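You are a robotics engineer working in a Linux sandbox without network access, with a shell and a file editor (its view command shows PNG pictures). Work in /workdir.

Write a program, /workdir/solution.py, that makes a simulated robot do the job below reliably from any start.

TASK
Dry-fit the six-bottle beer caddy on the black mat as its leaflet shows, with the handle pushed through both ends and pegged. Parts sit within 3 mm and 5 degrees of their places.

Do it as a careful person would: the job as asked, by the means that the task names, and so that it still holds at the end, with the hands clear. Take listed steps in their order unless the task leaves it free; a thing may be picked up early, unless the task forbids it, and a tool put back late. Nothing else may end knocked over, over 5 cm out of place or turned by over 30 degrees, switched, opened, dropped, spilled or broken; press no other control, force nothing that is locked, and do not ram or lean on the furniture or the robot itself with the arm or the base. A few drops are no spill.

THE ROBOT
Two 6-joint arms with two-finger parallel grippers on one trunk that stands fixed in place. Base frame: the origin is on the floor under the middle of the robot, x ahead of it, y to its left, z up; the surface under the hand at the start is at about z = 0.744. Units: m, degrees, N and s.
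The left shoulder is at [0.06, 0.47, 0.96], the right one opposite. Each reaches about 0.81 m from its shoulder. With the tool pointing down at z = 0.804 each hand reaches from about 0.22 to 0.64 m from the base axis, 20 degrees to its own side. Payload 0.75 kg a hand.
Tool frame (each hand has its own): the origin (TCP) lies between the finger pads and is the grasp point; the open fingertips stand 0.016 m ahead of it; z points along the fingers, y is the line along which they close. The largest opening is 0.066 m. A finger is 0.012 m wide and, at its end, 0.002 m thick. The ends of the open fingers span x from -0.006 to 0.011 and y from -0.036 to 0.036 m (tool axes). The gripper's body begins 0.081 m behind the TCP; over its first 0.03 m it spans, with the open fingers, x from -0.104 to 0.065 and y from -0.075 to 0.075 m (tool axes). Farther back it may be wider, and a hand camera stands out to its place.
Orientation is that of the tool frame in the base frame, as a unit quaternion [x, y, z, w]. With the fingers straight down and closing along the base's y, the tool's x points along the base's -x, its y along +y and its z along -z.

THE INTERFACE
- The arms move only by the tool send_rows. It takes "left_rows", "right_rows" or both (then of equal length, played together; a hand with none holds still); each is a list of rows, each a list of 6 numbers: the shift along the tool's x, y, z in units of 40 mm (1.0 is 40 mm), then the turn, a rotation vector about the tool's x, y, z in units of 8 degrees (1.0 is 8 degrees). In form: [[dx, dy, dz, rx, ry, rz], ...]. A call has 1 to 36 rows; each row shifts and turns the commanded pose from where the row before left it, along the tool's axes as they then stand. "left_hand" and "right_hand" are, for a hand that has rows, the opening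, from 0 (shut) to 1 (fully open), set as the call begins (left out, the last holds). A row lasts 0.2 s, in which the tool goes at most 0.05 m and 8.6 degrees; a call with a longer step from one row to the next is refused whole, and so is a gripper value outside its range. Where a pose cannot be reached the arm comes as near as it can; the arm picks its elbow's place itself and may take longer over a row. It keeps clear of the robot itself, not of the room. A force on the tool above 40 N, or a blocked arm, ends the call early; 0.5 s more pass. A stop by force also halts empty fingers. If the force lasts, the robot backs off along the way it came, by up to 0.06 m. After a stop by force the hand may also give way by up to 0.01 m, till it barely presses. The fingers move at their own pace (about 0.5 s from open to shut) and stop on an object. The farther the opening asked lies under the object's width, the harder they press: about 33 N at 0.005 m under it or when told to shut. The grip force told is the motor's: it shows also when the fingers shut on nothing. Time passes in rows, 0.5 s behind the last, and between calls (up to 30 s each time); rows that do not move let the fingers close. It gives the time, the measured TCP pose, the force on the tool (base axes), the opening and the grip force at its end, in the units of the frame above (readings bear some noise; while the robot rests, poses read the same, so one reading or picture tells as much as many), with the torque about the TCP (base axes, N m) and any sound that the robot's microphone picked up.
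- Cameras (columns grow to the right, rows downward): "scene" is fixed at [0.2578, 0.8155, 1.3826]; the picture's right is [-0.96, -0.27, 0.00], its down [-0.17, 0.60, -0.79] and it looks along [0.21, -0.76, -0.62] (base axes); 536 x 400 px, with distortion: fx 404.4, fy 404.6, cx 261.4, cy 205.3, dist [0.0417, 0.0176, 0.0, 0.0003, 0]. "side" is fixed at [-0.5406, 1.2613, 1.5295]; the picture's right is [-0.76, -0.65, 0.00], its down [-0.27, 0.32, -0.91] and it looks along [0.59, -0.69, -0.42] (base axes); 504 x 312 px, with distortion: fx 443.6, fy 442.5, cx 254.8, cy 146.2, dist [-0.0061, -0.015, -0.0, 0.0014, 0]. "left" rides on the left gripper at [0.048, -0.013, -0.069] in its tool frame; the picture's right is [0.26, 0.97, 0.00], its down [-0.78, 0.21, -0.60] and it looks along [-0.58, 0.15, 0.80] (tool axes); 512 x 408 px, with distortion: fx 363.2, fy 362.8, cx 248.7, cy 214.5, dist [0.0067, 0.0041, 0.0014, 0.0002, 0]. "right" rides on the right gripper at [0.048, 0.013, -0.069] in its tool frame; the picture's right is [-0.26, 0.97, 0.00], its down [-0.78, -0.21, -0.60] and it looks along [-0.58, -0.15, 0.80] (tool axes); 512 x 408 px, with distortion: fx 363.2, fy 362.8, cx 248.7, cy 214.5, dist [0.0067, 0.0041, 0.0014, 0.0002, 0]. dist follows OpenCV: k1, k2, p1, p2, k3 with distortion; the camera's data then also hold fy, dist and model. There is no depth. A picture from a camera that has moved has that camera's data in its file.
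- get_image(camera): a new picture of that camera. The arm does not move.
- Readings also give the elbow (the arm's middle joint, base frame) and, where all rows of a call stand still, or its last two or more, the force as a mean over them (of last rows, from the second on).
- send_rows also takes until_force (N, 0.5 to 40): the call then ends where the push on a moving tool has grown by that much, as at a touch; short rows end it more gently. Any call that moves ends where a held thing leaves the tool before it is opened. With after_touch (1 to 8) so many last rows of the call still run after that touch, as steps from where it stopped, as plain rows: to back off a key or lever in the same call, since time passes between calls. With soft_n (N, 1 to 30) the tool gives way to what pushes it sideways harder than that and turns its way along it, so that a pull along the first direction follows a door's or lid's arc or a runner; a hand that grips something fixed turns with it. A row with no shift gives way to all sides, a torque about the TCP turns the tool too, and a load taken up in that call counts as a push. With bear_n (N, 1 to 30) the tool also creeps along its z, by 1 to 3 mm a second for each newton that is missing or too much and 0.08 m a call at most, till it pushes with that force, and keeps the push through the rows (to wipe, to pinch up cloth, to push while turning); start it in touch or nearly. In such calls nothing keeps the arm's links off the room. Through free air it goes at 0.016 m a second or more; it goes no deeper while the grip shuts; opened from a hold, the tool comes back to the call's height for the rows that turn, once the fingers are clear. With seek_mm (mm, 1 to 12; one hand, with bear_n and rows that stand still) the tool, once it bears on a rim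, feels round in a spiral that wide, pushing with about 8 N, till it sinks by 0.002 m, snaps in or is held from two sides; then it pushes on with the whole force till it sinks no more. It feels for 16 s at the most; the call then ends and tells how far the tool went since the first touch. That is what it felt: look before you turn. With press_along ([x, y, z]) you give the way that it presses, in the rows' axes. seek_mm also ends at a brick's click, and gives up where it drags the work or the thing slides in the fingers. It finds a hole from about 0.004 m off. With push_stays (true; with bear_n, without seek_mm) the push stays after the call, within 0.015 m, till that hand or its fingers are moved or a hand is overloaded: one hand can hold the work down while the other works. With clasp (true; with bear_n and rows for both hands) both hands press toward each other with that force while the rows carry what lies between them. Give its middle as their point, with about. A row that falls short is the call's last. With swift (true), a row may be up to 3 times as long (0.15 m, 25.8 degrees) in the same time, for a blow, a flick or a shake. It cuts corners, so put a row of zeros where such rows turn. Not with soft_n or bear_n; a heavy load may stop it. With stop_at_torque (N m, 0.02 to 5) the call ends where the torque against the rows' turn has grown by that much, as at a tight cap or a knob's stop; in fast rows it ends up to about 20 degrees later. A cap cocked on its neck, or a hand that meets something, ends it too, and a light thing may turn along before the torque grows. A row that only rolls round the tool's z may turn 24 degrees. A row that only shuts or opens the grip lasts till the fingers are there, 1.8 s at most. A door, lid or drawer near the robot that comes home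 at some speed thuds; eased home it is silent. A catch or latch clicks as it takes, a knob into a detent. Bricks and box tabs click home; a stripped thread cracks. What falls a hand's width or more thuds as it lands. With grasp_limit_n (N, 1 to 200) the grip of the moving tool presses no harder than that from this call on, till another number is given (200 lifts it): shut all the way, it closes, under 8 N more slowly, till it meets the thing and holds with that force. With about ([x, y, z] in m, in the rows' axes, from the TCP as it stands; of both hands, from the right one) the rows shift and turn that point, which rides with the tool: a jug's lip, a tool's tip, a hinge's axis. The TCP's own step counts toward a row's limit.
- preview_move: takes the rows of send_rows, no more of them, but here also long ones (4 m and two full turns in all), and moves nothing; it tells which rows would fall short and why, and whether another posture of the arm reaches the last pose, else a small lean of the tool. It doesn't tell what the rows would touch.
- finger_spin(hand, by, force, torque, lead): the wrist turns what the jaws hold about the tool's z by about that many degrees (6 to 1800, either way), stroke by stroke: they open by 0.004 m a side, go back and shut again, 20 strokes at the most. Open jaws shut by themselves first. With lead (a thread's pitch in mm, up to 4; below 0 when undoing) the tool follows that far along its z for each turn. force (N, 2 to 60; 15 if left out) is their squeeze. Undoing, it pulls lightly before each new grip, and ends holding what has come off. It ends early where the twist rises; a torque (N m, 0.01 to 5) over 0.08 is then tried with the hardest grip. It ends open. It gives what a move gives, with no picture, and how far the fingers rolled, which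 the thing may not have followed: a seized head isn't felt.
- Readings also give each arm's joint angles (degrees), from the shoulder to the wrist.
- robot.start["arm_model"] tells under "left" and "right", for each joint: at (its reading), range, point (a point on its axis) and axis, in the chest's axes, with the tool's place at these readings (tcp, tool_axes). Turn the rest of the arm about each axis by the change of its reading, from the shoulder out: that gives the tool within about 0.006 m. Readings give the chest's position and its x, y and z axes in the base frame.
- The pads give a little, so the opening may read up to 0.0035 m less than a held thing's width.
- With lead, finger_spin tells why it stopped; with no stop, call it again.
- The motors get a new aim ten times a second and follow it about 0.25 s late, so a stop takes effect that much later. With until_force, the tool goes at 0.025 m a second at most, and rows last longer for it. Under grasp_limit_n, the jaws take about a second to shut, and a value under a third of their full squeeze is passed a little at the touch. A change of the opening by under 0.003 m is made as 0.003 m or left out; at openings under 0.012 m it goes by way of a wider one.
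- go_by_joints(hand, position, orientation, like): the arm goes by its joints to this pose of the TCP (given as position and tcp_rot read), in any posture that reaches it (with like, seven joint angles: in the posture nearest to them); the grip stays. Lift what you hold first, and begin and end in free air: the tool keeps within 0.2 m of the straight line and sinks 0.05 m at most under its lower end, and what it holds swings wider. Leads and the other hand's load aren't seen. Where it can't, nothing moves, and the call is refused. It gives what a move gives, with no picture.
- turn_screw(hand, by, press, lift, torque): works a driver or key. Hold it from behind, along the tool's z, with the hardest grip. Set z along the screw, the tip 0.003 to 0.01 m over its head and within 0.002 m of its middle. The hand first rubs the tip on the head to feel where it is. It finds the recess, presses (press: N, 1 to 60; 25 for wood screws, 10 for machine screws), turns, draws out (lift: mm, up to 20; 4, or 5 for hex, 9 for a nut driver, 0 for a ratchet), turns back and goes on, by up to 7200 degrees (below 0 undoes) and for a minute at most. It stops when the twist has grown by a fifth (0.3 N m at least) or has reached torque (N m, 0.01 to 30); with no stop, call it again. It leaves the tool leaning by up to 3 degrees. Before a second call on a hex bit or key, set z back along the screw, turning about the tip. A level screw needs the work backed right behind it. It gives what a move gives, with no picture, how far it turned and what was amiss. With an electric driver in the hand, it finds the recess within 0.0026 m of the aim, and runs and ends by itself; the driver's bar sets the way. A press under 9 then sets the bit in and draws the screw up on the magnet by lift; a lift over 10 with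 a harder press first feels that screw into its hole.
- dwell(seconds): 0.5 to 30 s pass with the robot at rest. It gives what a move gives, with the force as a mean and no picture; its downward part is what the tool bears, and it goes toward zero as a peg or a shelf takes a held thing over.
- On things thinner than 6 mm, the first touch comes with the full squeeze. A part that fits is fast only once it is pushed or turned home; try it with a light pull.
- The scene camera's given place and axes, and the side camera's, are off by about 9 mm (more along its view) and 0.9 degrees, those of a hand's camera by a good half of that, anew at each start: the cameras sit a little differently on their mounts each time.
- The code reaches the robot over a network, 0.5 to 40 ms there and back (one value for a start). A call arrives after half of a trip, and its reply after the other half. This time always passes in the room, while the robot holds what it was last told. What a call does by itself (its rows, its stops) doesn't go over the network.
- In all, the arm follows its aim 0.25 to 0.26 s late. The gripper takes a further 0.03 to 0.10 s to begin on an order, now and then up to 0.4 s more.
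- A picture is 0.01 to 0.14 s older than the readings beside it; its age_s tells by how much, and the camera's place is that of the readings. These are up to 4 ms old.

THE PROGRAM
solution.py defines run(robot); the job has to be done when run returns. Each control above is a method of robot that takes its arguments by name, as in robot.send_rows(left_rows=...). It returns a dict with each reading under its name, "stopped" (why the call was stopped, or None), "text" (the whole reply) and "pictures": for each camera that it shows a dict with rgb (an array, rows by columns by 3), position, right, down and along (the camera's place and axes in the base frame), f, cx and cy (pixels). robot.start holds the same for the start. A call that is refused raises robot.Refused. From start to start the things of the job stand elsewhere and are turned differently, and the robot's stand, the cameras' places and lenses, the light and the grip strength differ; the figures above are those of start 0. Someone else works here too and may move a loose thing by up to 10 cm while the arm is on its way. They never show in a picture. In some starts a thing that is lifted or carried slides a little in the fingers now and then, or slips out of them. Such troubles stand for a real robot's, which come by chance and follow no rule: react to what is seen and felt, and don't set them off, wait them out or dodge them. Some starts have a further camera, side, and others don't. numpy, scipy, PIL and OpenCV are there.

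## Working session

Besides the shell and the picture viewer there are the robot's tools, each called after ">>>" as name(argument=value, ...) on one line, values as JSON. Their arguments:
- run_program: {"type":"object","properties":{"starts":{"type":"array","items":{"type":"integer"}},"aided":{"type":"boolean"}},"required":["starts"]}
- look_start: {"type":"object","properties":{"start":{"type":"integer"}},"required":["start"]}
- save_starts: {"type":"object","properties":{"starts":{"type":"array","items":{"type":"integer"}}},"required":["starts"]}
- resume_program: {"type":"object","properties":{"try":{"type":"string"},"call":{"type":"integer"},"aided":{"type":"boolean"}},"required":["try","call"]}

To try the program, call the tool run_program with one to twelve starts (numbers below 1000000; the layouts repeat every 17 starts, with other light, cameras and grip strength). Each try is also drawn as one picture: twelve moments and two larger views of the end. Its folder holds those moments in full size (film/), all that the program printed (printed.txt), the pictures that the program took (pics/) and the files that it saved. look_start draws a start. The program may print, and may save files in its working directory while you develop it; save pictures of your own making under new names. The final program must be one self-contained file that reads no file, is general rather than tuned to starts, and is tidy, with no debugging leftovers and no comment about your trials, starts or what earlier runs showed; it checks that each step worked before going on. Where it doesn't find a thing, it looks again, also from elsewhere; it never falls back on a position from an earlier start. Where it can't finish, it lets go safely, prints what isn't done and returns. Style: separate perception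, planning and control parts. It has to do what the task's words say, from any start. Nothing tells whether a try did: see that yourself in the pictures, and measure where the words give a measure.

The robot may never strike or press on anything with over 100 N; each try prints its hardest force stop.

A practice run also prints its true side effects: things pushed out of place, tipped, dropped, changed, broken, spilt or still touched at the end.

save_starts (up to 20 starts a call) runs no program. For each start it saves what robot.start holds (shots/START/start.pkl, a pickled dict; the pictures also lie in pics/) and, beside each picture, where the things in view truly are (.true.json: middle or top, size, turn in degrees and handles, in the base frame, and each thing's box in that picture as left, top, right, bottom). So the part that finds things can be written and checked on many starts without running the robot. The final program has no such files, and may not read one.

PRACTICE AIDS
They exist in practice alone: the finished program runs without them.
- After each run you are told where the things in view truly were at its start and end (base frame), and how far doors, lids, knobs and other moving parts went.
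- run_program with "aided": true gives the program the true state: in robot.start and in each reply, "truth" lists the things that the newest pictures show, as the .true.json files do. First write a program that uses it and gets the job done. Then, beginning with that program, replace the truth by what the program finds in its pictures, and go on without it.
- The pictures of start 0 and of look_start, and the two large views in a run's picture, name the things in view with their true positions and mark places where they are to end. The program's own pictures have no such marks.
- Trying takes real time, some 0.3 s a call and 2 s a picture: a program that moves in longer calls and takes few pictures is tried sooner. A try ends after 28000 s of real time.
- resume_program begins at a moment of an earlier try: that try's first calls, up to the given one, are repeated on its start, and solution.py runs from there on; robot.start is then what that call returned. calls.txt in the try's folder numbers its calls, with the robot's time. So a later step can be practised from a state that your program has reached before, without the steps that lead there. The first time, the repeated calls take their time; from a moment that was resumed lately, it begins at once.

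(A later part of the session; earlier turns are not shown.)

```bash
cd /workdir && ls && wc -l src/* && cat dev/cfg && cat src/d_belief.py
```

```text
build.py
dev
grid.py
mont.py
pics
runs
shots
sol_dev_028.py
sol_dev_033.py
sol_dev_035.py
solution.py
src
src_bak_ctx10
src_bak_ctx11
src_bak_ctx12
src_bak_ctx6
src_bak_ctx7
src_bak_ctx8
src_bak_ctx9
start0
up.py
v
   124 src/a_math.py
   236 src/b_shape.py
   117 src/bb_robot.py
   131 src/bc_kit.py
   184 src/c_view.py
   327 src/d_belief.py
   294 src/e_track.py
   195 src/f_find.py
   142 src/g_space.py
   278 src/h_fit.py
   313 src/i_grip.py
   133 src/j_look.py
   165 src/k_drive.py
   162 src/l_crew.py
   355 src/m_work.py
   176 src/n_job.py
  3332 total
dict()


# ---------------------------------------------------------------- perception: what is believed, and how surely

def spread(place, turn):
    """Standard deviations of a small step from those of its shift (mm) and turn (degrees)."""
    return np.r_[np.broadcast_to(place, 3) * MM, np.broadcast_to(turn, 3) * DEG]


class Belief:
    """One Kalman filter over the errors of everything that is estimated."""

    def __init__(self):
        self.cov = np.zeros((0, 0))
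        self.members = []

    def add(self, member, deviations):
        first = len(self.cov)
        self.cov = np.pad(self.cov, (0, len(deviations)))
        slot = slice(first, len(self.cov))
        self.cov[slot, slot] = np.diag(np.square(deviations))
        self.members.append(member)
        return slot

    def correct(self, step):
        for member in self.members:
            member.correct(step[member.slot])

    def save(self):
        return self.cov.copy(), [member.value.copy() for member in self.members]

    def restore(self, saved):
        self.cov = saved[0].copy()
        for member, value in zip(self.members, saved[1]):
            member.value = value.copy()

    def gain(self, rows, weights):
        """The columns that the rows touch, and the matrix that turns their weighted sum into a correction."""
        used = np.flatnonzero(np.any(rows != 0, 0))
        info = (rows[:, used].T * weights) @ rows[:, used]
        return used, info, self.cov[:, used] @ np.linalg.inv(np.eye(len(used)) + info @ self.cov[np.ix_(used, used)])

    def narrowed(self, rows, weights):
        """The covariance after measurements with these rows and weights."""
        used, info, gain = self.gain(rows, weights)
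        cov = self.cov - gain @ info @ self.cov[used]
        return (cov + cov.T) / 2

    def measure(self, rows, misses, deviations):
        weights = 1 / np.square(deviations)
        used, _, gain = self.gain(rows, weights)
        self.correct(gain @ (rows[:, used].T @ (weights * misses)))
        self.cov = self.narrowed(rows, weights)


class Lens:
    """The errors of a camera's focal length (as a share) and of its centre (pixels)."""

    def __init__(self, belief):
        self.value = np.zeros(3)
        self.slot = belief.add(self, [0.008, 2.0, 2.0])

    def correct(self, step):
        self.value = self.value + step


class Frame:
    """Something rigid. Its value is its pose in its parent's axes."""

    def __init__(self, belief, parent, value, deviations):
        self.belief, self.parent, self.value = belief, parent, value
        self.slot = belief.add(self, deviations)

    def correct(self, step):
        self.value = self.value @ twist(step)

    @property
    def pose(self):
        return self.value if self.parent is None else self.parent.pose @ self.value

    def motion(self):
        """How each error moves this frame: rows of shift and turn about the base's origin."""
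        out = np.zeros((6, len(self.belief.cov))) if self.parent is None else self.parent.motion()
        out[:, self.slot] = adjoint(self.pose)
        return out

    def against(self, other, at):
        """How each error moves this frame against another, in the axes of the pose 'at'."""
        return adjoint(inv(at)) @ (self.motion() - other.motion())

    def doubt(self, other, at=None):
        """Standard deviations of this frame's place and turn against another."""
        rows = self.against(other, self.pose if at is None else at)
        return np.sqrt(np.abs(np.sum(rows @ self.belief.cov * rows, 1)))

    def attach(self, parent):
        """From now on this frame moves with another parent."""
        change = np.eye(len(self.belief.cov))
        change[self.slot] = self.against(parent, self.pose)
        self.belief.cov = change @ self.belief.cov @ change.T
        self.parent, self.value = parent, inv(parent.pose) @ self.pose

    def relabel(self, turn):
        """Gives the frame other axes."""
        change = np.eye(len(self.belief.cov))
        change[self.slot, self.slot] = adjoint(inv(turn))
        self.belief.cov, self.value = change @ self.belief.cov @ change.T, self.value @ turn

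    def disturb(self, deviations, at=None):
        """Adds doubt, given in the axes of the pose 'at'."""
        carry = np.eye(6) if at is None else adjoint(inv(self.pose) @ at)
        self.belief.cov[self.slot, self.slot] += carry * np.square(deviations) @ carry.T

    def reset(self, pose, deviations):
        """Forgets what was known: the frame is at about this pose."""
        self.value = inv(self.parent.pose) @ pose
        self.belief.cov[self.slot] = self.belief.cov[:, self.slot] = 0
        self.disturb(deviations)

    def constrain(self, other, at, misses, deviations):
        """Takes in that this frame has to move by the misses against another, where the deviation is finite."""
        known = np.isfinite(deviations)
        self.belief.measure(self.against(other, at)[known], np.asarray(misses)[known], deviations[known])


class Body(Frame):
    """A solid in the scene. A part also has a kind."""

    rest = None  # its pose on the bench when it was last taken up

    def __init__(self, belief, parent, value, deviations, shape, kind=None):
        super().__init__(belief, parent, value, deviations)
        self.shape, self.kind = shape, kind
        self.lost = self.sought = False
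        self.trust = np.zeros(2)  # how far pictures have lately borne out its pose, and its place along its length; 1 is enough
        self.place = None  # where it belongs, in the floor's axes, once it is fitted

    @property
    def root(self):
        """The frame with which this one stands or moves."""
        if self.kind is FLOOR or isinstance(self.parent, Hand):
            return self
        return self.parent

    @property
    def boxes(self):
        return self.shape.boxes.at(self.pose)

    @property
    def may_slide(self):
        return self.kind is HANDLE or (self.place is None and self.shape.radius > 0.1)

    @property
    def sureness(self):
        return self.trust.min() if self.may_slide else self.trust[0]

    def confine(self):
        """The joints keep a fitted part near its place."""
        off = local(self.place, self.value[:3, 3]) * [self.kind not in SLIDING, 1, 0]
        self.value = moved(self.value, self.place[:3, :3] @ (np.clip(off, -1.8 * MM, 1.8 * MM) - off))

    def play(self):
        """How a part may have shifted unseen, and the pose in whose axes that is told."""
        if isinstance(self.parent, Hand):
            return spread((6, 1, 6), (2, 6, 2)), self.parent.pose @ frame(place=PAD)
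        if self.place is not None and self.kind is not FLOOR:
            return spread((5 if self.kind in SLIDING else 1.5, 1, 3), (7 if self.kind is LONG else 2.5, 1, 0.7)), self.pose
        along = 8 if self.kind is FLOOR else max(200 * self.shape.radius, 8)
        return spread((along, 8, 0.5), (0.3, 0.3, 4)), frame(rz(heading(self.pose)), self.pose[:3, 3])


class Hand(Frame):
    """A tool frame. Its value is a wobble on top of the joints' readings, offsets and give under load."""

    WOBBLE, PLAY = spread(0.7, 0.12), np.array([0.12, 0.15, 0.15, 0.25, 0.25, 0.25]) * DEG

    class Joints:
        def __init__(self, belief, linkage):
            self.belief, self.linkage, self.value = belief, linkage, np.zeros(18)
            self.slot = belief.add(self, np.r_[np.array([0.8, 1.0, 1.2, 2, 2, 2]) * DEG, Hand.PLAY,
                                               np.array([0, 0.1, 0.15, 0.5, 0.5, 0.5]) * DEG])
            self.read = np.zeros(6)

        def correct(self, step):
            self.value = self.value + step

        def mix(self, read):
            return np.hstack([np.eye(6), np.eye(6), np.diag(self.linkage.loads(read))])

        def true(self, read):
            return read + self.mix(read) @ self.value

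        def state(self):
            key = (self.read.tobytes(), self.value.tobytes())
            if getattr(self, "key", None) != key:
                q = self.true(self.read)
                self.key, self.known = key, (q, self.linkage.tool(q), self.linkage.screws(q) @ self.mix(self.read))
            return self.known

        @property
        def pose(self):
            return self.state()[1]

        def motion(self):
            out = np.zeros((6, len(self.belief.cov)))
            out[:, self.slot] = self.state()[2]
            return out

    def __init__(self, belief, name):
        self.name, self.linkage = name, Linkage(name)
        super().__init__(belief, Hand.Joints(belief, self.linkage), np.eye(4), self.WOBBLE)
        self.opening = FULL_OPEN

    @property
    def q(self):
        """The joint angles that the arm truly has."""
        return self.parent.state()[0]

    def reading_for(self, q):
        """What the joints read when the tool is truly where the angles q put it."""
        q = self.linkage.joints(self.linkage.tool(q) @ inv(self.value))
        return q - (self.parent.true(q) - q)

    def follow(self, reply):
        """Takes in a reading; the tool's pose tells the joint angles more finely than they are given."""
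        read = np.delete(reply[self.name + "_joint angles"], 2) * DEG
        tool = self.linkage.tool(read)
        told = frame(Rotation.from_quat(reply[self.name + "_tcp_rot"]).as_matrix(), reply[self.name + "_position"])
        rows = np.vstack([adjoint(inv(tool)) @ self.linkage.screws(read) / spread(0.06, 0.035)[:, None], np.eye(6) / (0.03 * DEG)])
        read = read + np.linalg.lstsq(rows, np.r_[gap(tool, told) / spread(0.06, 0.035), np.zeros(6)], rcond=None)[0]
        self.opening = max(reply[self.name + "_gripper_width"], 0)
        self.move(read)

    def move(self, read):
        """The farther the arm moves, the less its old wobble tells."""
        kept = np.exp(-max(norm(read - self.parent.read) - 0.15 * DEG, 0) / 0.6)
        self.parent.read = read
        play = np.arange(6, 12) + self.parent.slot.start
        index, cov = np.r_[play, self.slot], self.belief.cov
        cov[index] *= kept
        cov[:, index] *= kept
        cov[index, index] += (1 - kept ** 2) * np.r_[self.PLAY, self.WOBBLE] ** 2
        self.parent.value[6:12] *= kept
        self.value = blend(np.eye(4), self.value, kept)

    def boxes(self):
        return Boxes.join([self.linkage.hand(self.opening).at(self.pose), self.linkage.links(self.q)])

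    def fingers(self):
        return [(shape, self.pose @ shift(y=side * self.opening / 2)) for side, shape in FINGERS.items()]


class Camera(Frame):
    def __init__(self, belief, parent, value):
        super().__init__(belief, parent, value, spread((6, 6, 10), 0.7) if parent is None else spread((3, 3, 8), 0.55))
        self.lens = Lens(belief)


class World:
    """The robot, the bench and the parts, as far as they are known."""

    def __init__(self, start):
        self.belief = Belief()
        self.hands = {name: Hand(self.belief, name) for name in HANDS}
        self.follow(start)
        self.cameras, self.pictures = {}, {name: Picture(data) for name, data in start["pictures"].items()}
        for name, picture in self.pictures.items():
            hand = self.hands.get(name)
            self.cameras[name] = Camera(self.belief, hand, inv(hand.pose) @ picture.told if hand else picture.told)
        self.bench, self.bodies, self.searching = None, [], False

    def follow(self, reply):
        for hand in self.hands.values():
            hand.follow(reply)

    def furnish(self, bench):
        """Expects the racks, and the parts in them, on a bench at about this pose."""
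        self.bench = Frame(self.belief, None, bench, spread((10, 10, 3), (0.15, 0.15, 1)))
        self.mat = Body(self.belief, self.bench, shift(x=0.7 * MM), spread((0.7, 0.7, 0.2), (0.02, 0.02, 0.2)), MAT)
        self.bodies = [Body(self.belief, self.bench, np.eye(4), spread((1, 1, 0.3), 0.05), shape) for shape in RACKS]
        self.bodies.append(self.mat)
        for kind, pose, play in RACKED:
            part = Body(self.belief, self.bench, pose, spread(0.3, 0.2), kind.shape, kind)
            part.disturb(spread((*play[:2], 0), (0, 0, play[2])))
            self.bodies.append(part)
        for _ in PEG.places:
            self.bodies.append(Body(self.belief, self.bench, np.eye(4), spread(1, 1), PEG.shape, PEG))
            self.bodies[-1].lost = True
        self.floor = self.parts(FLOOR)[0]
        self.floor.place = np.eye(4)

    def parts(self, kind=None):
        return [body for body in self.bodies if body.kind and kind in (None, body.kind)]

    def fitted(self, kind=None):
        return [part for part in self.parts(kind) if part.place is not None]

    def loose(self, kind=None):
        return [part for part in self.parts(kind) if part.place is None and part.parent is self.bench]

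    def lose(self, part):
        part.attach(self.bench)
        part.lost, part.place, part.trust[:] = True, np.eye(4) if part is self.floor else None, 0

    def present(self):
        return [body for body in self.bodies if not body.lost]

    def family(self, body):
        return [each for each in self.present() if body in (each, each.parent)]

    def held(self, hand):
        return next((body for body in self.bodies if body.parent is hand), None)

    def other(self, hand):
        return next(each for each in self.hands.values() if each is not hand)

    def idle(self):
        return [hand for hand in self.hands.values() if not self.held(hand)]

    def overlap(self, body):
        """How deep a body would stick in the other things."""
        others = [each.boxes for each in self.present() if body not in (each, each.parent) and each is not body.parent]
        return -float(body.shape.core.at(body.pose).clearance(Boxes.join([TABLE.at(self.bench.pose), *others]), 0))

    def slack(self, body):
        """How much room a body is given beyond its outline."""
        return 4 * MM if body.kind is PEG and body.parent is self.bench else 0.0
```

```bash
cd /workdir && cat src/f_find.py && cat src/e_track.py
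```

```text
# ---------------------------------------------------------------- perception: finding what is not where it was

class Marks:
    """Points spread evenly along the edges of a solid."""

    def __init__(self, edges, soft, count):
        lengths = norm(edges[:, 1] - edges[:, 0])
        ends = np.cumsum(lengths)
        at = (np.arange(count) + 0.5) * ends[-1] / count
        row = np.searchsorted(ends, at)
        along = unit(edges[row, 1] - edges[row, 0])
        self.point, self.step = edges[row, 1] - along * (ends[row] - at)[:, None], along * ends[-1] / count
        self.faces, self.soft = edges[row, 2:], soft[row]
        self.inner = self.point - 2.5 * MM * self.faces.sum(1)

    def shown(self, eyes):
        """For each place of an eye, the marks that are turned toward it."""
        first, second = (eyes @ face.T > np.sum(face * self.point, 1) for face in self.faces.transpose(1, 0, 2))
        return np.where(self.soft, first != second, first | second)


class Clue:
    """What one picture shows besides the things that are known."""

    CELL, FAR = 4, 5.0

    def __init__(self, picture, eye, screens, bodies=(), table=None):
        """screens: boxes in whose outline nothing can be told; table: the pose of the table, if it is known."""
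        self.picture, self.eye = picture, eye
        cells = np.dstack(np.meshgrid(*[np.arange(0, n, self.CELL) + self.CELL / 2 for n in picture.size]))
        ends = apply(eye, picture.rays(cells).reshape(-1, 3) * self.FAR)

        def depth(sets):
            shares = np.min([np.ones(len(ends)), *[boxes.entry(eye[:3, 3], ends) for boxes in sets]], 0)
            fine = np.kron(shares.reshape(cells.shape[:2]), np.ones((self.CELL, self.CELL)))
            return fine[:picture.size[1], :picture.size[0]].astype(np.float32) * self.FAR

        solids = [(body.shape, body.pose) for body in bodies] + ([] if table is None else [(TABLE_TOP, table)])
        screened = depth([screens])
        self.depth = np.minimum(screened, depth([shape.boxes.at(pose) for shape, pose in solids]))
        unknown = ((screened > self.depth) | (screened == self.FAR)).astype(np.uint8)
        if solids:
            known = Stretches(picture, eye, solids, range(len(solids)), screens, margin=-5)
            halves = known.normal[:, ::-1] * [0.5, -0.5] * known.length[:, None]
            cv2.polylines(unknown, np.round(np.stack([known.pixel - halves, known.pixel + halves], 1)).astype(np.int32), False, 0, 3)
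        self.edges, self.unknown = Edges(picture.edges.strength * unknown, picture.edges.angle), unknown > 0
        painted = depth([body.boxes.grown(2 * MM) for body in bodies if body.kind and body.kind.red])
        self.red = np.where((painted <= self.depth) & (painted < self.FAR), np.minimum(picture.redness, 0), picture.redness)

    def pixels(self, points):
        """The pixels of points in the camera's axes, their indices, and whether the points are in sight."""
        pixels = self.picture.project(points)
        u, v = np.moveaxis(np.clip(pixels + 0.5, 0, self.picture.size - 1).astype(np.int32), -1, 0)
        clear = (points[..., 2] > 0.03) & (points[..., 2] < self.depth[v, u] * 1.02 + 4 * MM)
        return pixels, (v, u), clear & self.picture.inside(pixels)

    def score(self, marks, poses, blur, red=None):
        return np.concatenate([self.weigh(marks, some, blur, red)[0] for some in np.array_split(poses, len(poses) // 500 + 1)])

    def weigh(self, marks, poses, blur, red):
        """For each pose of a solid: how much edge (pixels) speaks for it, less what speaks against it, and how much is in sight."""
        to_camera = inv(self.eye) @ poses
        turns, places = to_camera[:, :3, :3].transpose(0, 2, 1), to_camera[:, None, :3, 3]
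        shown = marks.shown(inv(to_camera)[:, :3, 3])
        points = (marks.point @ turns + places)[shown]
        pixels, index, clear = self.pixels(points)
        clear &= self.unknown[index]
        shown[shown], points, pixels = clear, points[clear], pixels[clear]
        steps = (marks.step @ turns)[shown]
        steps = (steps[:, :2] - points[:, :2] * steps[:, 2:] / points[:, 2:]) / points[:, 2:] * self.picture.focal
        values = self.edges.near(pixels, self.edges.layers(steps[:, ::-1] * [1, -1]), blur) - 0.2
        if red is not None:
            colour = self.red[self.pixels((marks.inner @ turns + places)[shown])[1]]
            values += 0.5 * colour if red else -0.5 * np.maximum(colour, 0)
        return [np.bincount(np.nonzero(shown)[0], weights * norm(steps), len(poses)) for weights in (values, 1)]

    def guesses(self, marks, turns, red, rng):
        """Poses, with these turns up to a heading, that lay some mark on some edge and rest about on what lies behind."""
        weights = self.edges.strength ** 2 * (self.depth < self.FAR)
        if red:
            weights = weights * np.maximum(cv2.dilate(self.red, np.ones((5, 5))), 0.002)
        count = len(turns)
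        v, u = np.divmod(np.searchsorted(np.cumsum(weights, dtype=float), rng.random(count) * weights.sum(dtype=float) * 0.9999), weights.shape[1])
        along = np.c_[-np.sin(self.edges.angle[v, u]), np.cos(self.edges.angle[v, u])]
        ray, beside = (self.picture.rays(np.c_[u, v] + step) @ self.eye[:3, :3].T for step in (0.0, along))
        plane, mark = np.cross(ray, beside), rng.integers(len(marks.point), size=count)
        point, step = (np.einsum("nij,nj->ni", turns, column[mark]) for column in (marks.point, marks.step))
        a, b = np.sum(plane[:, :2] * step[:, :2], 1), plane[:, 1] * step[:, 0] - plane[:, 0] * step[:, 1]
        either = np.arccos(np.clip(-plane[:, 2] * step[:, 2] / np.maximum(np.hypot(a, b), 1e-15), -1, 1))
        swing = rz(np.where(np.hypot(a, b) > 1e-12, np.arctan2(b, a) + either * rng.choice([-1, 1], count), rng.uniform(0, 7, count)))
        rise = point[:, 2] - (turns[:, 2] @ marks.point.T).min(1) + rng.normal(0, 12 * MM, count) * (rng.random(count) < 0.4)
        places = self.eye[:3, 3] + ray * (self.depth[v, u] - rise / np.maximum(-ray[:, 2], 0.2))[:, None]
        return frame(swing @ turns, places - np.einsum("nij,nj->ni", swing, point))


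class Finder:
    """Searches pictures for a part, in whatever pose it lies."""

    def __init__(self, world, sightings, refuted=(), near=None):
        """refuted: places at which the part has been looked for in vain; near: a place from which it will not have gone far."""
        self.world, self.rng = world, np.random.default_rng()
        bodies, bench = [body for body in world.present() if not isinstance(body.parent, Hand)], world.bench.pose
        self.ground = Boxes.join([TABLE.at(bench), *[body.boxes for body in bodies]])
        self.clues = [Clue(each.picture, bench @ each.eye, Boxes.join([each.screens, SURROUNDINGS]).at(bench), bodies, bench)
                      for each in sightings]
        self.close = [clue for clue, each in zip(self.clues, sightings) if each.name in HANDS]
        self.refuted, self.near = refuted, near

    def turns(self, part, count):
        """Turns in which the part may have come to rest: as it was, on one of its sides, or leaning."""
        size = part.shape.high - part.shape.low
        sides = np.array([ry(-90 * DEG), ry(90 * DEG), rx(90 * DEG), rx(-90 * DEG), np.eye(3), rx(np.pi), part.pose[:3, :3]])
        odds = np.r_[np.repeat(1 / size, 2), np.sum(1 / size)]
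        leans = self.rng.normal(0, 20 * DEG, (count, 3)) * (self.rng.random((count, 3)) < 0.25)
        return sides[self.rng.choice(7, count, p=odds / odds.sum())] @ Rotation.from_rotvec(leans).as_matrix()

    def score(self, part, marks, poses, blur):
        """What the pictures say for each pose; less if the part would float or stick in something."""
        score = sum(clue.score(marks, poses, blur, part.kind.red) for clue in self.clues)
        for place in self.refuted:
            score[norm(poses[:, :3, 3] - place) < 0.3 * part.shape.radius + 10 * MM] = 0
        if self.near is not None:
            score /= 1 + (norm((poses[:, :3, 3] - self.near)[:, :2]) / 0.3) ** 2
        rows = score > 0
        floating = np.maximum(part.shape.boxes.at(poses[rows]).clearance(self.ground, 30 * MM), 0)
        sunk = part.shape.core.at(poses[rows]).clearance(self.ground, 0)
        score[rows] /= 1 + (floating / (12 * MM)) ** 2 + (sunk / (8 * MM)) ** 2
        return score

    def witnesses(self, part, pose):
        """The places of the hand cameras that have seen a part plainly at a pose, and how many have seen that it is not there."""
        marks, enough = Marks(part.shape.edges, part.shape.soft, 300), 400 * part.shape.radius + 25
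        weighed = [(clue, *np.ravel(clue.weigh(marks, pose[None], 2.5, part.kind.red))) for clue in self.close]
        return ([clue.eye[:3, 3] for clue, score, amount in weighed if score > max(0.22 * amount * part.shape.plainness, enough)],
                sum(score < -max(0.1 * amount, enough / 2) for _, score, amount in weighed))

    def best(self, part):
        """The pose for which the pictures speak most, and by how much (pixels of edge)."""
        shape, rng = part.shape, self.rng
        marks, poses = Marks(shape.edges, shape.soft, 130), []
        for clue in self.clues:
            guesses = clue.guesses(marks, self.turns(part, 5000), part.kind.red, rng)
            poses.append(guesses[np.argsort(-clue.score(marks, guesses, 4, part.kind.red))[:150]])
        poses = np.concatenate([*poses, part.pose[None]])
        scores = self.score(part, marks, poses, 4)
        size = shape.high - shape.low
        stride = np.r_[4 * MM + 0.06 * size, 12 * MM / np.sqrt(np.sum(size ** 2) - size ** 2)]
        for kept, blur, share in ((100, 4, 1), (70, 4, 1), (50, 4, 0.7), (30, 2.5, 0.6), (20, 2.5, 0.5), (12, 2.5, 0.3),
                                  (8, 1.5, 0.3), (6, 1.5, 0.2), (4, 1.5, 0.15), (3, 1.5, 0.1)):
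            poses = poses[np.argsort(-scores)[:kept]]
            steps = rng.normal(size=(len(poses), 900 // kept, 6)) * stride * share
            steps *= (rng.random(steps.shape) < 0.45) * (np.arange(steps.shape[1]) > 0)[:, None]
            turns = Rotation.from_rotvec(steps[..., 3:].reshape(-1, 3)).as_matrix().reshape(*steps.shape[:2], 3, 3)
            heirs = poses[:, None] @ frame(turns, steps[..., :3] + shape.middle - turns @ shape.middle)
            scores = self.score(part, marks, heirs.reshape(-1, 4, 4), blur).reshape(len(poses), -1)
            poses, scores = heirs[np.arange(len(poses)), np.argmax(scores, 1)], scores.max(1)
        return poses[np.argmax(scores)], scores.max()


def bench_guesses(world):
    """For each camera, the pose of the bench that fits its picture best."""
    solids = [(shape, np.eye(4)) for shape in (*RACKS, MAT)] + [(kind.shape, pose) for kind, pose, _ in RACKED]
    edges = np.vstack([shape.edges @ pose[:3, :3].T + np.outer([1, 1, 0, 0], pose[:3, 3]) for shape, pose in solids])
    soft, rng = np.concatenate([shape.soft for shape, _ in solids]), np.random.default_rng(0)
    marks, arms = Marks(edges, soft, 500), Boxes.join([hand.boxes() for hand in world.hands.values()])
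    for name, picture in sorted(world.pictures.items(), key=lambda item: item[0] in HANDS):
        clue = Clue(picture, world.cameras[name].pose, arms)
        steps = rng.uniform([0.4, -0.3, -25 * DEG], [0.7, 0.3, 25 * DEG], (12000, 3))
        for blur, jitter in ((5, 12), (4, 6), (2.5, 3), (1.5, 1)):
            poses = frame(rz(steps[:, 2]), np.c_[steps[:, :2], np.full(len(steps), TABLE_HEIGHT)])
            order = np.argsort(-clue.score(marks, poses, blur))[:60]
            steps = np.repeat(steps[order], 20, 0) + rng.normal(size=(1200, 3)) * jitter * [MM, MM, 0.25 * DEG]
        yield poses[order[0]]


def first_sight(start):
    """The world as the first pictures show it, and the sightings of it."""
    tried = []
    for bench in bench_guesses(World(start)):
        world = World(start)
        world.furnish(bench)
        sightings = [Sighting(world, name, world.pictures[name]) for name in sorted(world.pictures, key=HANDS.__contains__)]
        for sighting in sightings:
            if sighting.name in HANDS:
                sighting.lay([world.hands[sighting.name]])
            sighting.absorb()
        for sighting in sightings:
            sighting.assess()
        support = min(sighting.total(world.present()).support[0] for sighting in sightings if sighting.name in HANDS)
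        tried.append((support, world, sightings))
        if support > 0.4:
            break
    return max(tried, key=lambda each: each[0])


# ---------------------------------------------------------------- perception: matching edges

class Evidence:
    """How much edge (pixels) of a body a picture should show, and which share of it is there beyond chance.

    Both are given for all edges, and then for those that tell the body's place along each of its axes."""

    def __init__(self, amount=np.zeros(4), found=np.zeros(4)):
        self.amount, self.found = amount, found
        self.support = found / np.maximum(amount, 1e-6)

    def __add__(self, other):
        return Evidence(self.amount + other.amount, self.found + other.found)

    @property
    def margin(self):
        return self.found - 0.25 * self.amount

    @property
    def votes(self):
        """What it adds to the trust in the body."""
        return np.r_[self.margin[0] / 30, (self.found[1:] - 0.15 * self.amount[1:]) / 10]

    @property
    def against(self):
        return self.votes.min() < -0.4


class Sighting:
    """One picture, set against what the world is believed to be."""

    def __init__(self, world, name, picture):
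        self.world, self.belief, self.picture, self.name = world, world.belief, picture, name
        self.camera = world.cameras[name]
        self.rng = np.random.default_rng(0)
        self.play = {body: self.belief.cov[body.slot, body.slot].copy() for body in world.bodies}
        self.evidence, self.refound = {}, []

    def solids(self):
        """What can be seen: (frame, shape, pose) of the bodies and the fingers, and the boxes of the arms."""
        solids = [(body, body.shape, body.pose) for body in self.world.present()]
        screens = [PEEPHOLE.at(body.pose) for body in self.world.present() if body.kind is PANEL]
        for hand in self.world.hands.values():
            solids += [(hand, shape, pose) for shape, pose in hand.fingers()]
            if hand is not self.camera.parent:
                screens.append(hand.boxes())
            else:
                screens += [roots.at(hand.pose @ shift(y=side * hand.opening / 2)) for side, roots in FINGER_ROOTS.items()]
        return solids, Boxes.join(screens)

    def stretches(self, frames, firm=None, spacing=12, margin=3):
        """The visible edges of some frames, with how each error moves their pixels.

        Firm edges are those that the body's own play leaves in place; firm=None takes all."""
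        lens, picture, eye = self.camera.lens, self.picture, self.camera.pose
        picture.set_lens(lens.value)
        solids, screens = self.solids()
        wanted = [k for k, solid in enumerate(solids) if solid[0] in frames]
        seen = Stretches(picture, eye, [solid[1:] for solid in solids], wanted, screens, spacing, margin)
        pull = picture.flow(local(eye, seen.point)) @ eye[:3, :3].T
        pull = np.concatenate([pull, np.cross(seen.point[:, None], pull)], 2)
        flow, own = np.zeros((len(pull), 2, len(self.belief.cov))), self.camera.motion()
        still, axis = np.ones(len(pull), bool), np.ones((len(pull), 4))
        for k in np.unique(seen.owner):
            body, mine = solids[k][0], seen.owner == k
            flow[mine] = pull[mine] @ (body.motion() - own)
            rows = np.einsum("ni,nij->nj", seen.normal[mine], pull[mine]) @ adjoint(body.pose)
            axis[mine, 1:] = unit(rows[:, :3]) ** 2
            if body in self.play and body.root is not body:
                still[mine] = np.sum(rows @ self.play[body] * rows, 1) < 2.0 ** 2
        flow[:, :, lens.slot] = np.dstack([seen.pixel - picture.centre, np.tile(np.eye(2), (len(pull), 1, 1))])
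        seen.add(flow=flow, rows=np.einsum("ni,nij->nj", seen.normal, flow), firm=still, axis=axis,
                 plainness=np.array([solid[1].plainness for solid in solids])[seen.owner],
                 edge=seen.edge + 1000 * seen.owner, owner=np.array([frames.index(solids[k][0]) for k in seen.owner], int))
        if firm is not None:
            seen.keep(still == firm)
        return seen

    def worth(self, seen, trust=1.0):
        """The weight of each stretch: those of one edge share its bias."""
        trust = trust * np.minimum(seen.length / 10, 1) * np.where(seen.crowded(), 0.15, 1)
        _, edge = np.unique(seen.edge, return_inverse=True)
        scale = self.picture.focal[0] / norm(seen.point - self.camera.pose[:3, 3])
        bias = (0.3 if self.name in HANDS else 1.5) ** 2 + (0.2 * MM * scale) ** 2
        return trust / (0.4 ** 2 + bias * np.bincount(edge, trust)[edge] / 2)

    def search(self, frames, firm, start, blur):
        """The correction that lays the edges best on those of the picture; None if there is no need to search."""
        seen = self.stretches(frames, None if firm else firm, spacing=20, margin=-25 if blur > 3 else 0)
        seen.keep(self.rng.permutation(len(seen))[:260])
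        leading = seen.firm | (not firm)
        if leading.sum() < 2:
            return None
        used = np.flatnonzero(np.any(seen.flow != 0, (0, 1)))
        values, vectors = np.linalg.eigh(self.belief.cov[np.ix_(used, used)])
        whiten = vectors[:, values > 1e-14] / np.sqrt(values[values > 1e-14])
        root = self.belief.cov[:, used] @ whiten
        moves, across = seen.flow.reshape(-1, len(root)) @ root, seen.rows[leading] @ root
        squares, modes = np.linalg.eigh(2 * across.T @ across / len(across))
        count = min(np.sum(squares > 1.0), 7)
        if count == 0:
            return None
        sizes, modes = np.sqrt(squares[-count:]), modes.T[-count:]
        now, moves = modes @ whiten.T @ start[used], (modes @ moves.T).astype(np.float32)
        layers = self.picture.edges.layers(seen.normal)
        weights, pixels = (seen.length / np.where(leading, 20, 30)).astype(np.float32), seen.pixel.astype(np.float32)

        def score(steps):
            shifted = pixels + (steps.astype(np.float32) @ moves).reshape(len(steps), -1, 2)
            return self.picture.edges.near(shifted, layers, blur) @ weights - 0.15 * np.sum((steps + now) ** 2, 1)

        width = np.ones(count) * 1.3 if blur > 3 else np.minimum(1.2, 3 / sizes)
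        number = int(np.clip(150 * np.prod(np.maximum(width * sizes / blur, 1)), 600, 20000))
        steps = self.rng.normal(size=(number, count)) * width * self.rng.uniform(0.3, 1.2, (number, 1))
        for jitter in (1.2, 0.8, 0.5, 0.3):
            best = steps[np.argsort(-score(steps))[:50]]
            noise = self.rng.normal(size=(1000, count)) * np.minimum(jitter * blur / sizes, 0.4)
            steps = np.vstack([best, np.repeat(best, 20, 0) + noise])
        return start + root @ (steps[np.argmax(score(steps))] @ modes)

    def solve(self, seen, start, sigma):
        """The correction that fits the stretches to the steps that lie about sigma from them."""
        likely = seen.strength * np.exp(-0.5 * ((seen.offset - seen.moved[:, None]) / sigma) ** 2)
        total = likely.sum(1)
        misses = np.sum(likely * seen.offset, 1) / np.maximum(total, 1e-9)
        seen.add(weight=self.worth(seen, total / (total + 0.08)) / max(sigma, 1) ** 2)
        used, _, gain = self.belief.gain(seen.rows, seen.weight)
        step = gain @ (seen.rows[:, used].T @ (seen.weight * (misses + seen.rows @ start)))
        seen.add(moved=seen.rows @ (step - start))
        return step

    def probe(self, frames, firm=None):
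        """The stretches, with the colour steps that lie across them."""
        seen = self.stretches(frames, firm)
        offset, strength = self.picture.steps(seen.pixel, seen.normal, seen.length, 8)
        seen.add(offset=offset, strength=strength, moved=np.zeros(len(seen)))
        return seen

    @staticmethod
    def weigh(seen, count):
        """The evidence for each of the frames."""
        near = np.abs(seen.offset - seen.moved[:, None])
        hit = np.max(seen.strength * np.exp(-0.5 * (near / 1.0) ** 2), 1, initial=0)
        chance = np.sum(seen.strength * ((near > 2.5) & (near < 8)), 1) * 0.2
        amounts = [seen.axis.T * seen.length * (seen.owner == k) for k in range(count)]
        return [Evidence(amount @ seen.plainness, amount @ (hit - chance)) for amount in amounts]

    def lay(self, frames, firm=None):
        """Fits the frames' edges to the picture, and keeps the result as far as the picture bears it out."""
        saved, step = self.belief.save(), np.zeros(len(self.belief.cov))

        def move_to(new):
            self.belief.restore(saved)
            self.belief.correct(new)
            return new

        searched = False
        for blur in (4, 2.5):
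            found = self.search(frames, firm, step, blur)
            if found is not None:
                step, searched = move_to(found), True
        for sigmas in ((2.5, 2, 1.5), (1.5, 1.1, 0.9)):
            seen, start = self.probe(frames, firm), step
            if len(seen) < 2:
                move_to(0 * step)
                return False
            for sigma in sigmas:
                step = self.solve(seen, start, sigma)
            move_to(step)
        for k, evidence in enumerate(self.weigh(seen, len(frames))):
            doubted = evidence.margin < (np.array([10, 5, 5, 5]) if searched and len(frames) == 1 else -3)
            seen.keep((seen.owner != k) | np.all(seen.axis[:, doubted] < 0.3, 1))
        if len(seen) < 2 or sum(self.weigh(seen, len(frames)), Evidence()).margin[0] < (10 if searched else 0):
            move_to(0 * step)
            return False
        move_to(self.solve(seen, start, 0.8))
        self.belief.cov = self.belief.narrowed(seen.rows, seen.weight)
        return True

    def absorb(self):
        """Takes the picture in. While it matches poorly, other ways to lay the edges are tried."""
        saved, tries = self.belief.save(), []
        for _ in range(3):
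            self.belief.restore(saved)
            self.lay_all()
            total = self.total(self.evidence)
            tries.append((total.margin[0], self.belief.save()))
            if total.support[0] > (0.4 if self.name in HANDS else 0.3):
                return
        self.belief.restore(max(tries, key=lambda each: each[0])[1])
        self.assess()

    def lay_all(self):
        """Lays the edges that stand firmly together, and the loose ones body by body, the plainest first."""
        bodies = self.world.present()
        seen = self.stretches(bodies, spacing=25, margin=-10)
        firm, loose = (np.bincount(seen.owner, seen.length * mask, len(bodies)) for mask in (seen.firm, ~seen.firm))
        groups = [(amount / 2, [body], False) for body, amount in zip(bodies, loose)]
        for root in {body.root: None for body in bodies}:
            family = [k for k, body in enumerate(bodies) if (body.root is root and firm[k] > 0) or body.parent is root]
            groups.append((firm[family].sum(), [bodies[k] for k in family], True))
        for amount, frames, still in sorted(groups, key=lambda group: -group[0]):
            if amount > 10:
                self.lay(frames, still)
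        self.assess()

    def assess(self):
        bodies = self.world.present()
        self.evidence = dict(zip(bodies, self.weigh(self.probe(bodies), len(bodies))))
        to_bench = inv(self.world.bench.pose)
        carried = [body.boxes.grown(1.5 * MM) for body in bodies if isinstance(body.parent, Hand)]
        self.eye, self.screens = to_bench @ self.camera.pose, Boxes.join([self.arms(), *carried]).at(to_bench)

    def arms(self):
        fingers = [shape.boxes.at(pose) for hand in self.world.hands.values() for shape, pose in hand.fingers()]
        return Boxes.join([self.solids()[1], *fingers]).grown(1.5 * MM)

    def total(self, bodies):
        return sum((self.evidence[body] for body in bodies), Evidence())

    def regain(self, body):
        """Looks near its last place for a body that is not there, and for what is fitted to it."""
        frames = self.world.family(body)
        saved, before, overall = self.belief.save(), self.total(frames), self.total(self.evidence)
        body.disturb(*body.play())
        if self.lay(frames) and (body.place is not None or body.parent is not self.world.bench or self.world.overlap(body) < 4 * MM):
            self.assess()
            after = self.total(frames)
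            gain = min(after.margin[0] - max(before.margin[0], 0), self.total(self.evidence).margin[0] - overall.margin[0])
            if after.support[0] > (0.27 if after.votes[1] > 2 else 0.35) and not after.against and gain > 15:
                self.refound.append(body)
                return True
        self.belief.restore(saved)
        self.assess()
        return False

    def slide(self, body):
        """Shifts a long part along its length if the picture shows that it ends elsewhere."""
        clue = Clue(self.picture, self.camera.pose, self.arms(), [each for each in self.world.present() if each is not body])
        shifts = np.arange(-100, 101, 2) * MM
        steps = frame(place=np.outer(shifts, EX))
        scores = clue.score(Marks(body.shape.edges, body.shape.soft, 1200), body.pose @ steps, 2.5)
        if body.parent is not self.world.bench or body.value[2, 3] > 0.15:  # only what lies about can have gone far
            scores = scores - 100 * (shifts / (40 * MM)) ** 2
        if scores.max() < max(scores[49:52].max(), 0) + 25:
            return
        saved, before = self.belief.save(), self.evidence[body]
        body.value = body.value @ steps[np.argmax(scores)]
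        body.disturb(spread((5, 0.5, 0.5), 0.3))
        self.lay([body])
        self.assess()
        after = self.evidence[body]
        if after.support[0] > 0.3 and after.votes[:2].sum() > before.votes[:2].sum() + 1 and not after.against:
            self.refound.append(body)
        else:
            self.belief.restore(saved)
            self.assess()

    def roll(self, handle):
        """Turns the handle about its length if the picture shows its bores on the other two faces."""
        before, quarter = self.evidence[handle].found[0], frame(rx(90 * DEG))
        handle.relabel(quarter)
        self.assess()
        if self.evidence[handle].found[0] < before + 15:
            handle.relabel(inv(quarter))
            self.assess()

    def regain_parts(self, recent):
        free = [part for part in self.evidence if part.kind and (part.place is None or part.kind in (PANEL, LONG, PEG) or part is recent)]
        for part in sorted(free, key=lambda each: self.evidence[each].margin[0]):
            if self.evidence[part].against:
                self.regain(part)
        return self.total(self.evidence).margin[0]

    def review(self, recent=None):
        """Looks again for the parts that can shift, or for the whole caddy, if the picture speaks against them."""
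        caddy, saved = self.total(self.world.family(self.world.floor)), self.belief.save()
        margin = self.regain_parts(recent)
        if caddy.margin[0] < 0.08 * caddy.amount[0] - 10:
            unmoved = self.belief.save()
            self.belief.restore(saved)
            self.assess()
            if not self.regain(self.world.floor) or self.regain_parts(recent) < margin + 30:
                self.belief.restore(unmoved)
                self.assess()
        for body in self.evidence:
            if body.may_slide and (body is recent or body.place is not None):
                self.slide(body)
                if body.kind is HANDLE and body.place is None:
                    self.roll(body)
        for body, evidence in self.evidence.items():
            body.trust = np.full(2, 0.5) if body in self.refound else np.clip(body.trust + evidence.votes[:2], -1, 3)
```

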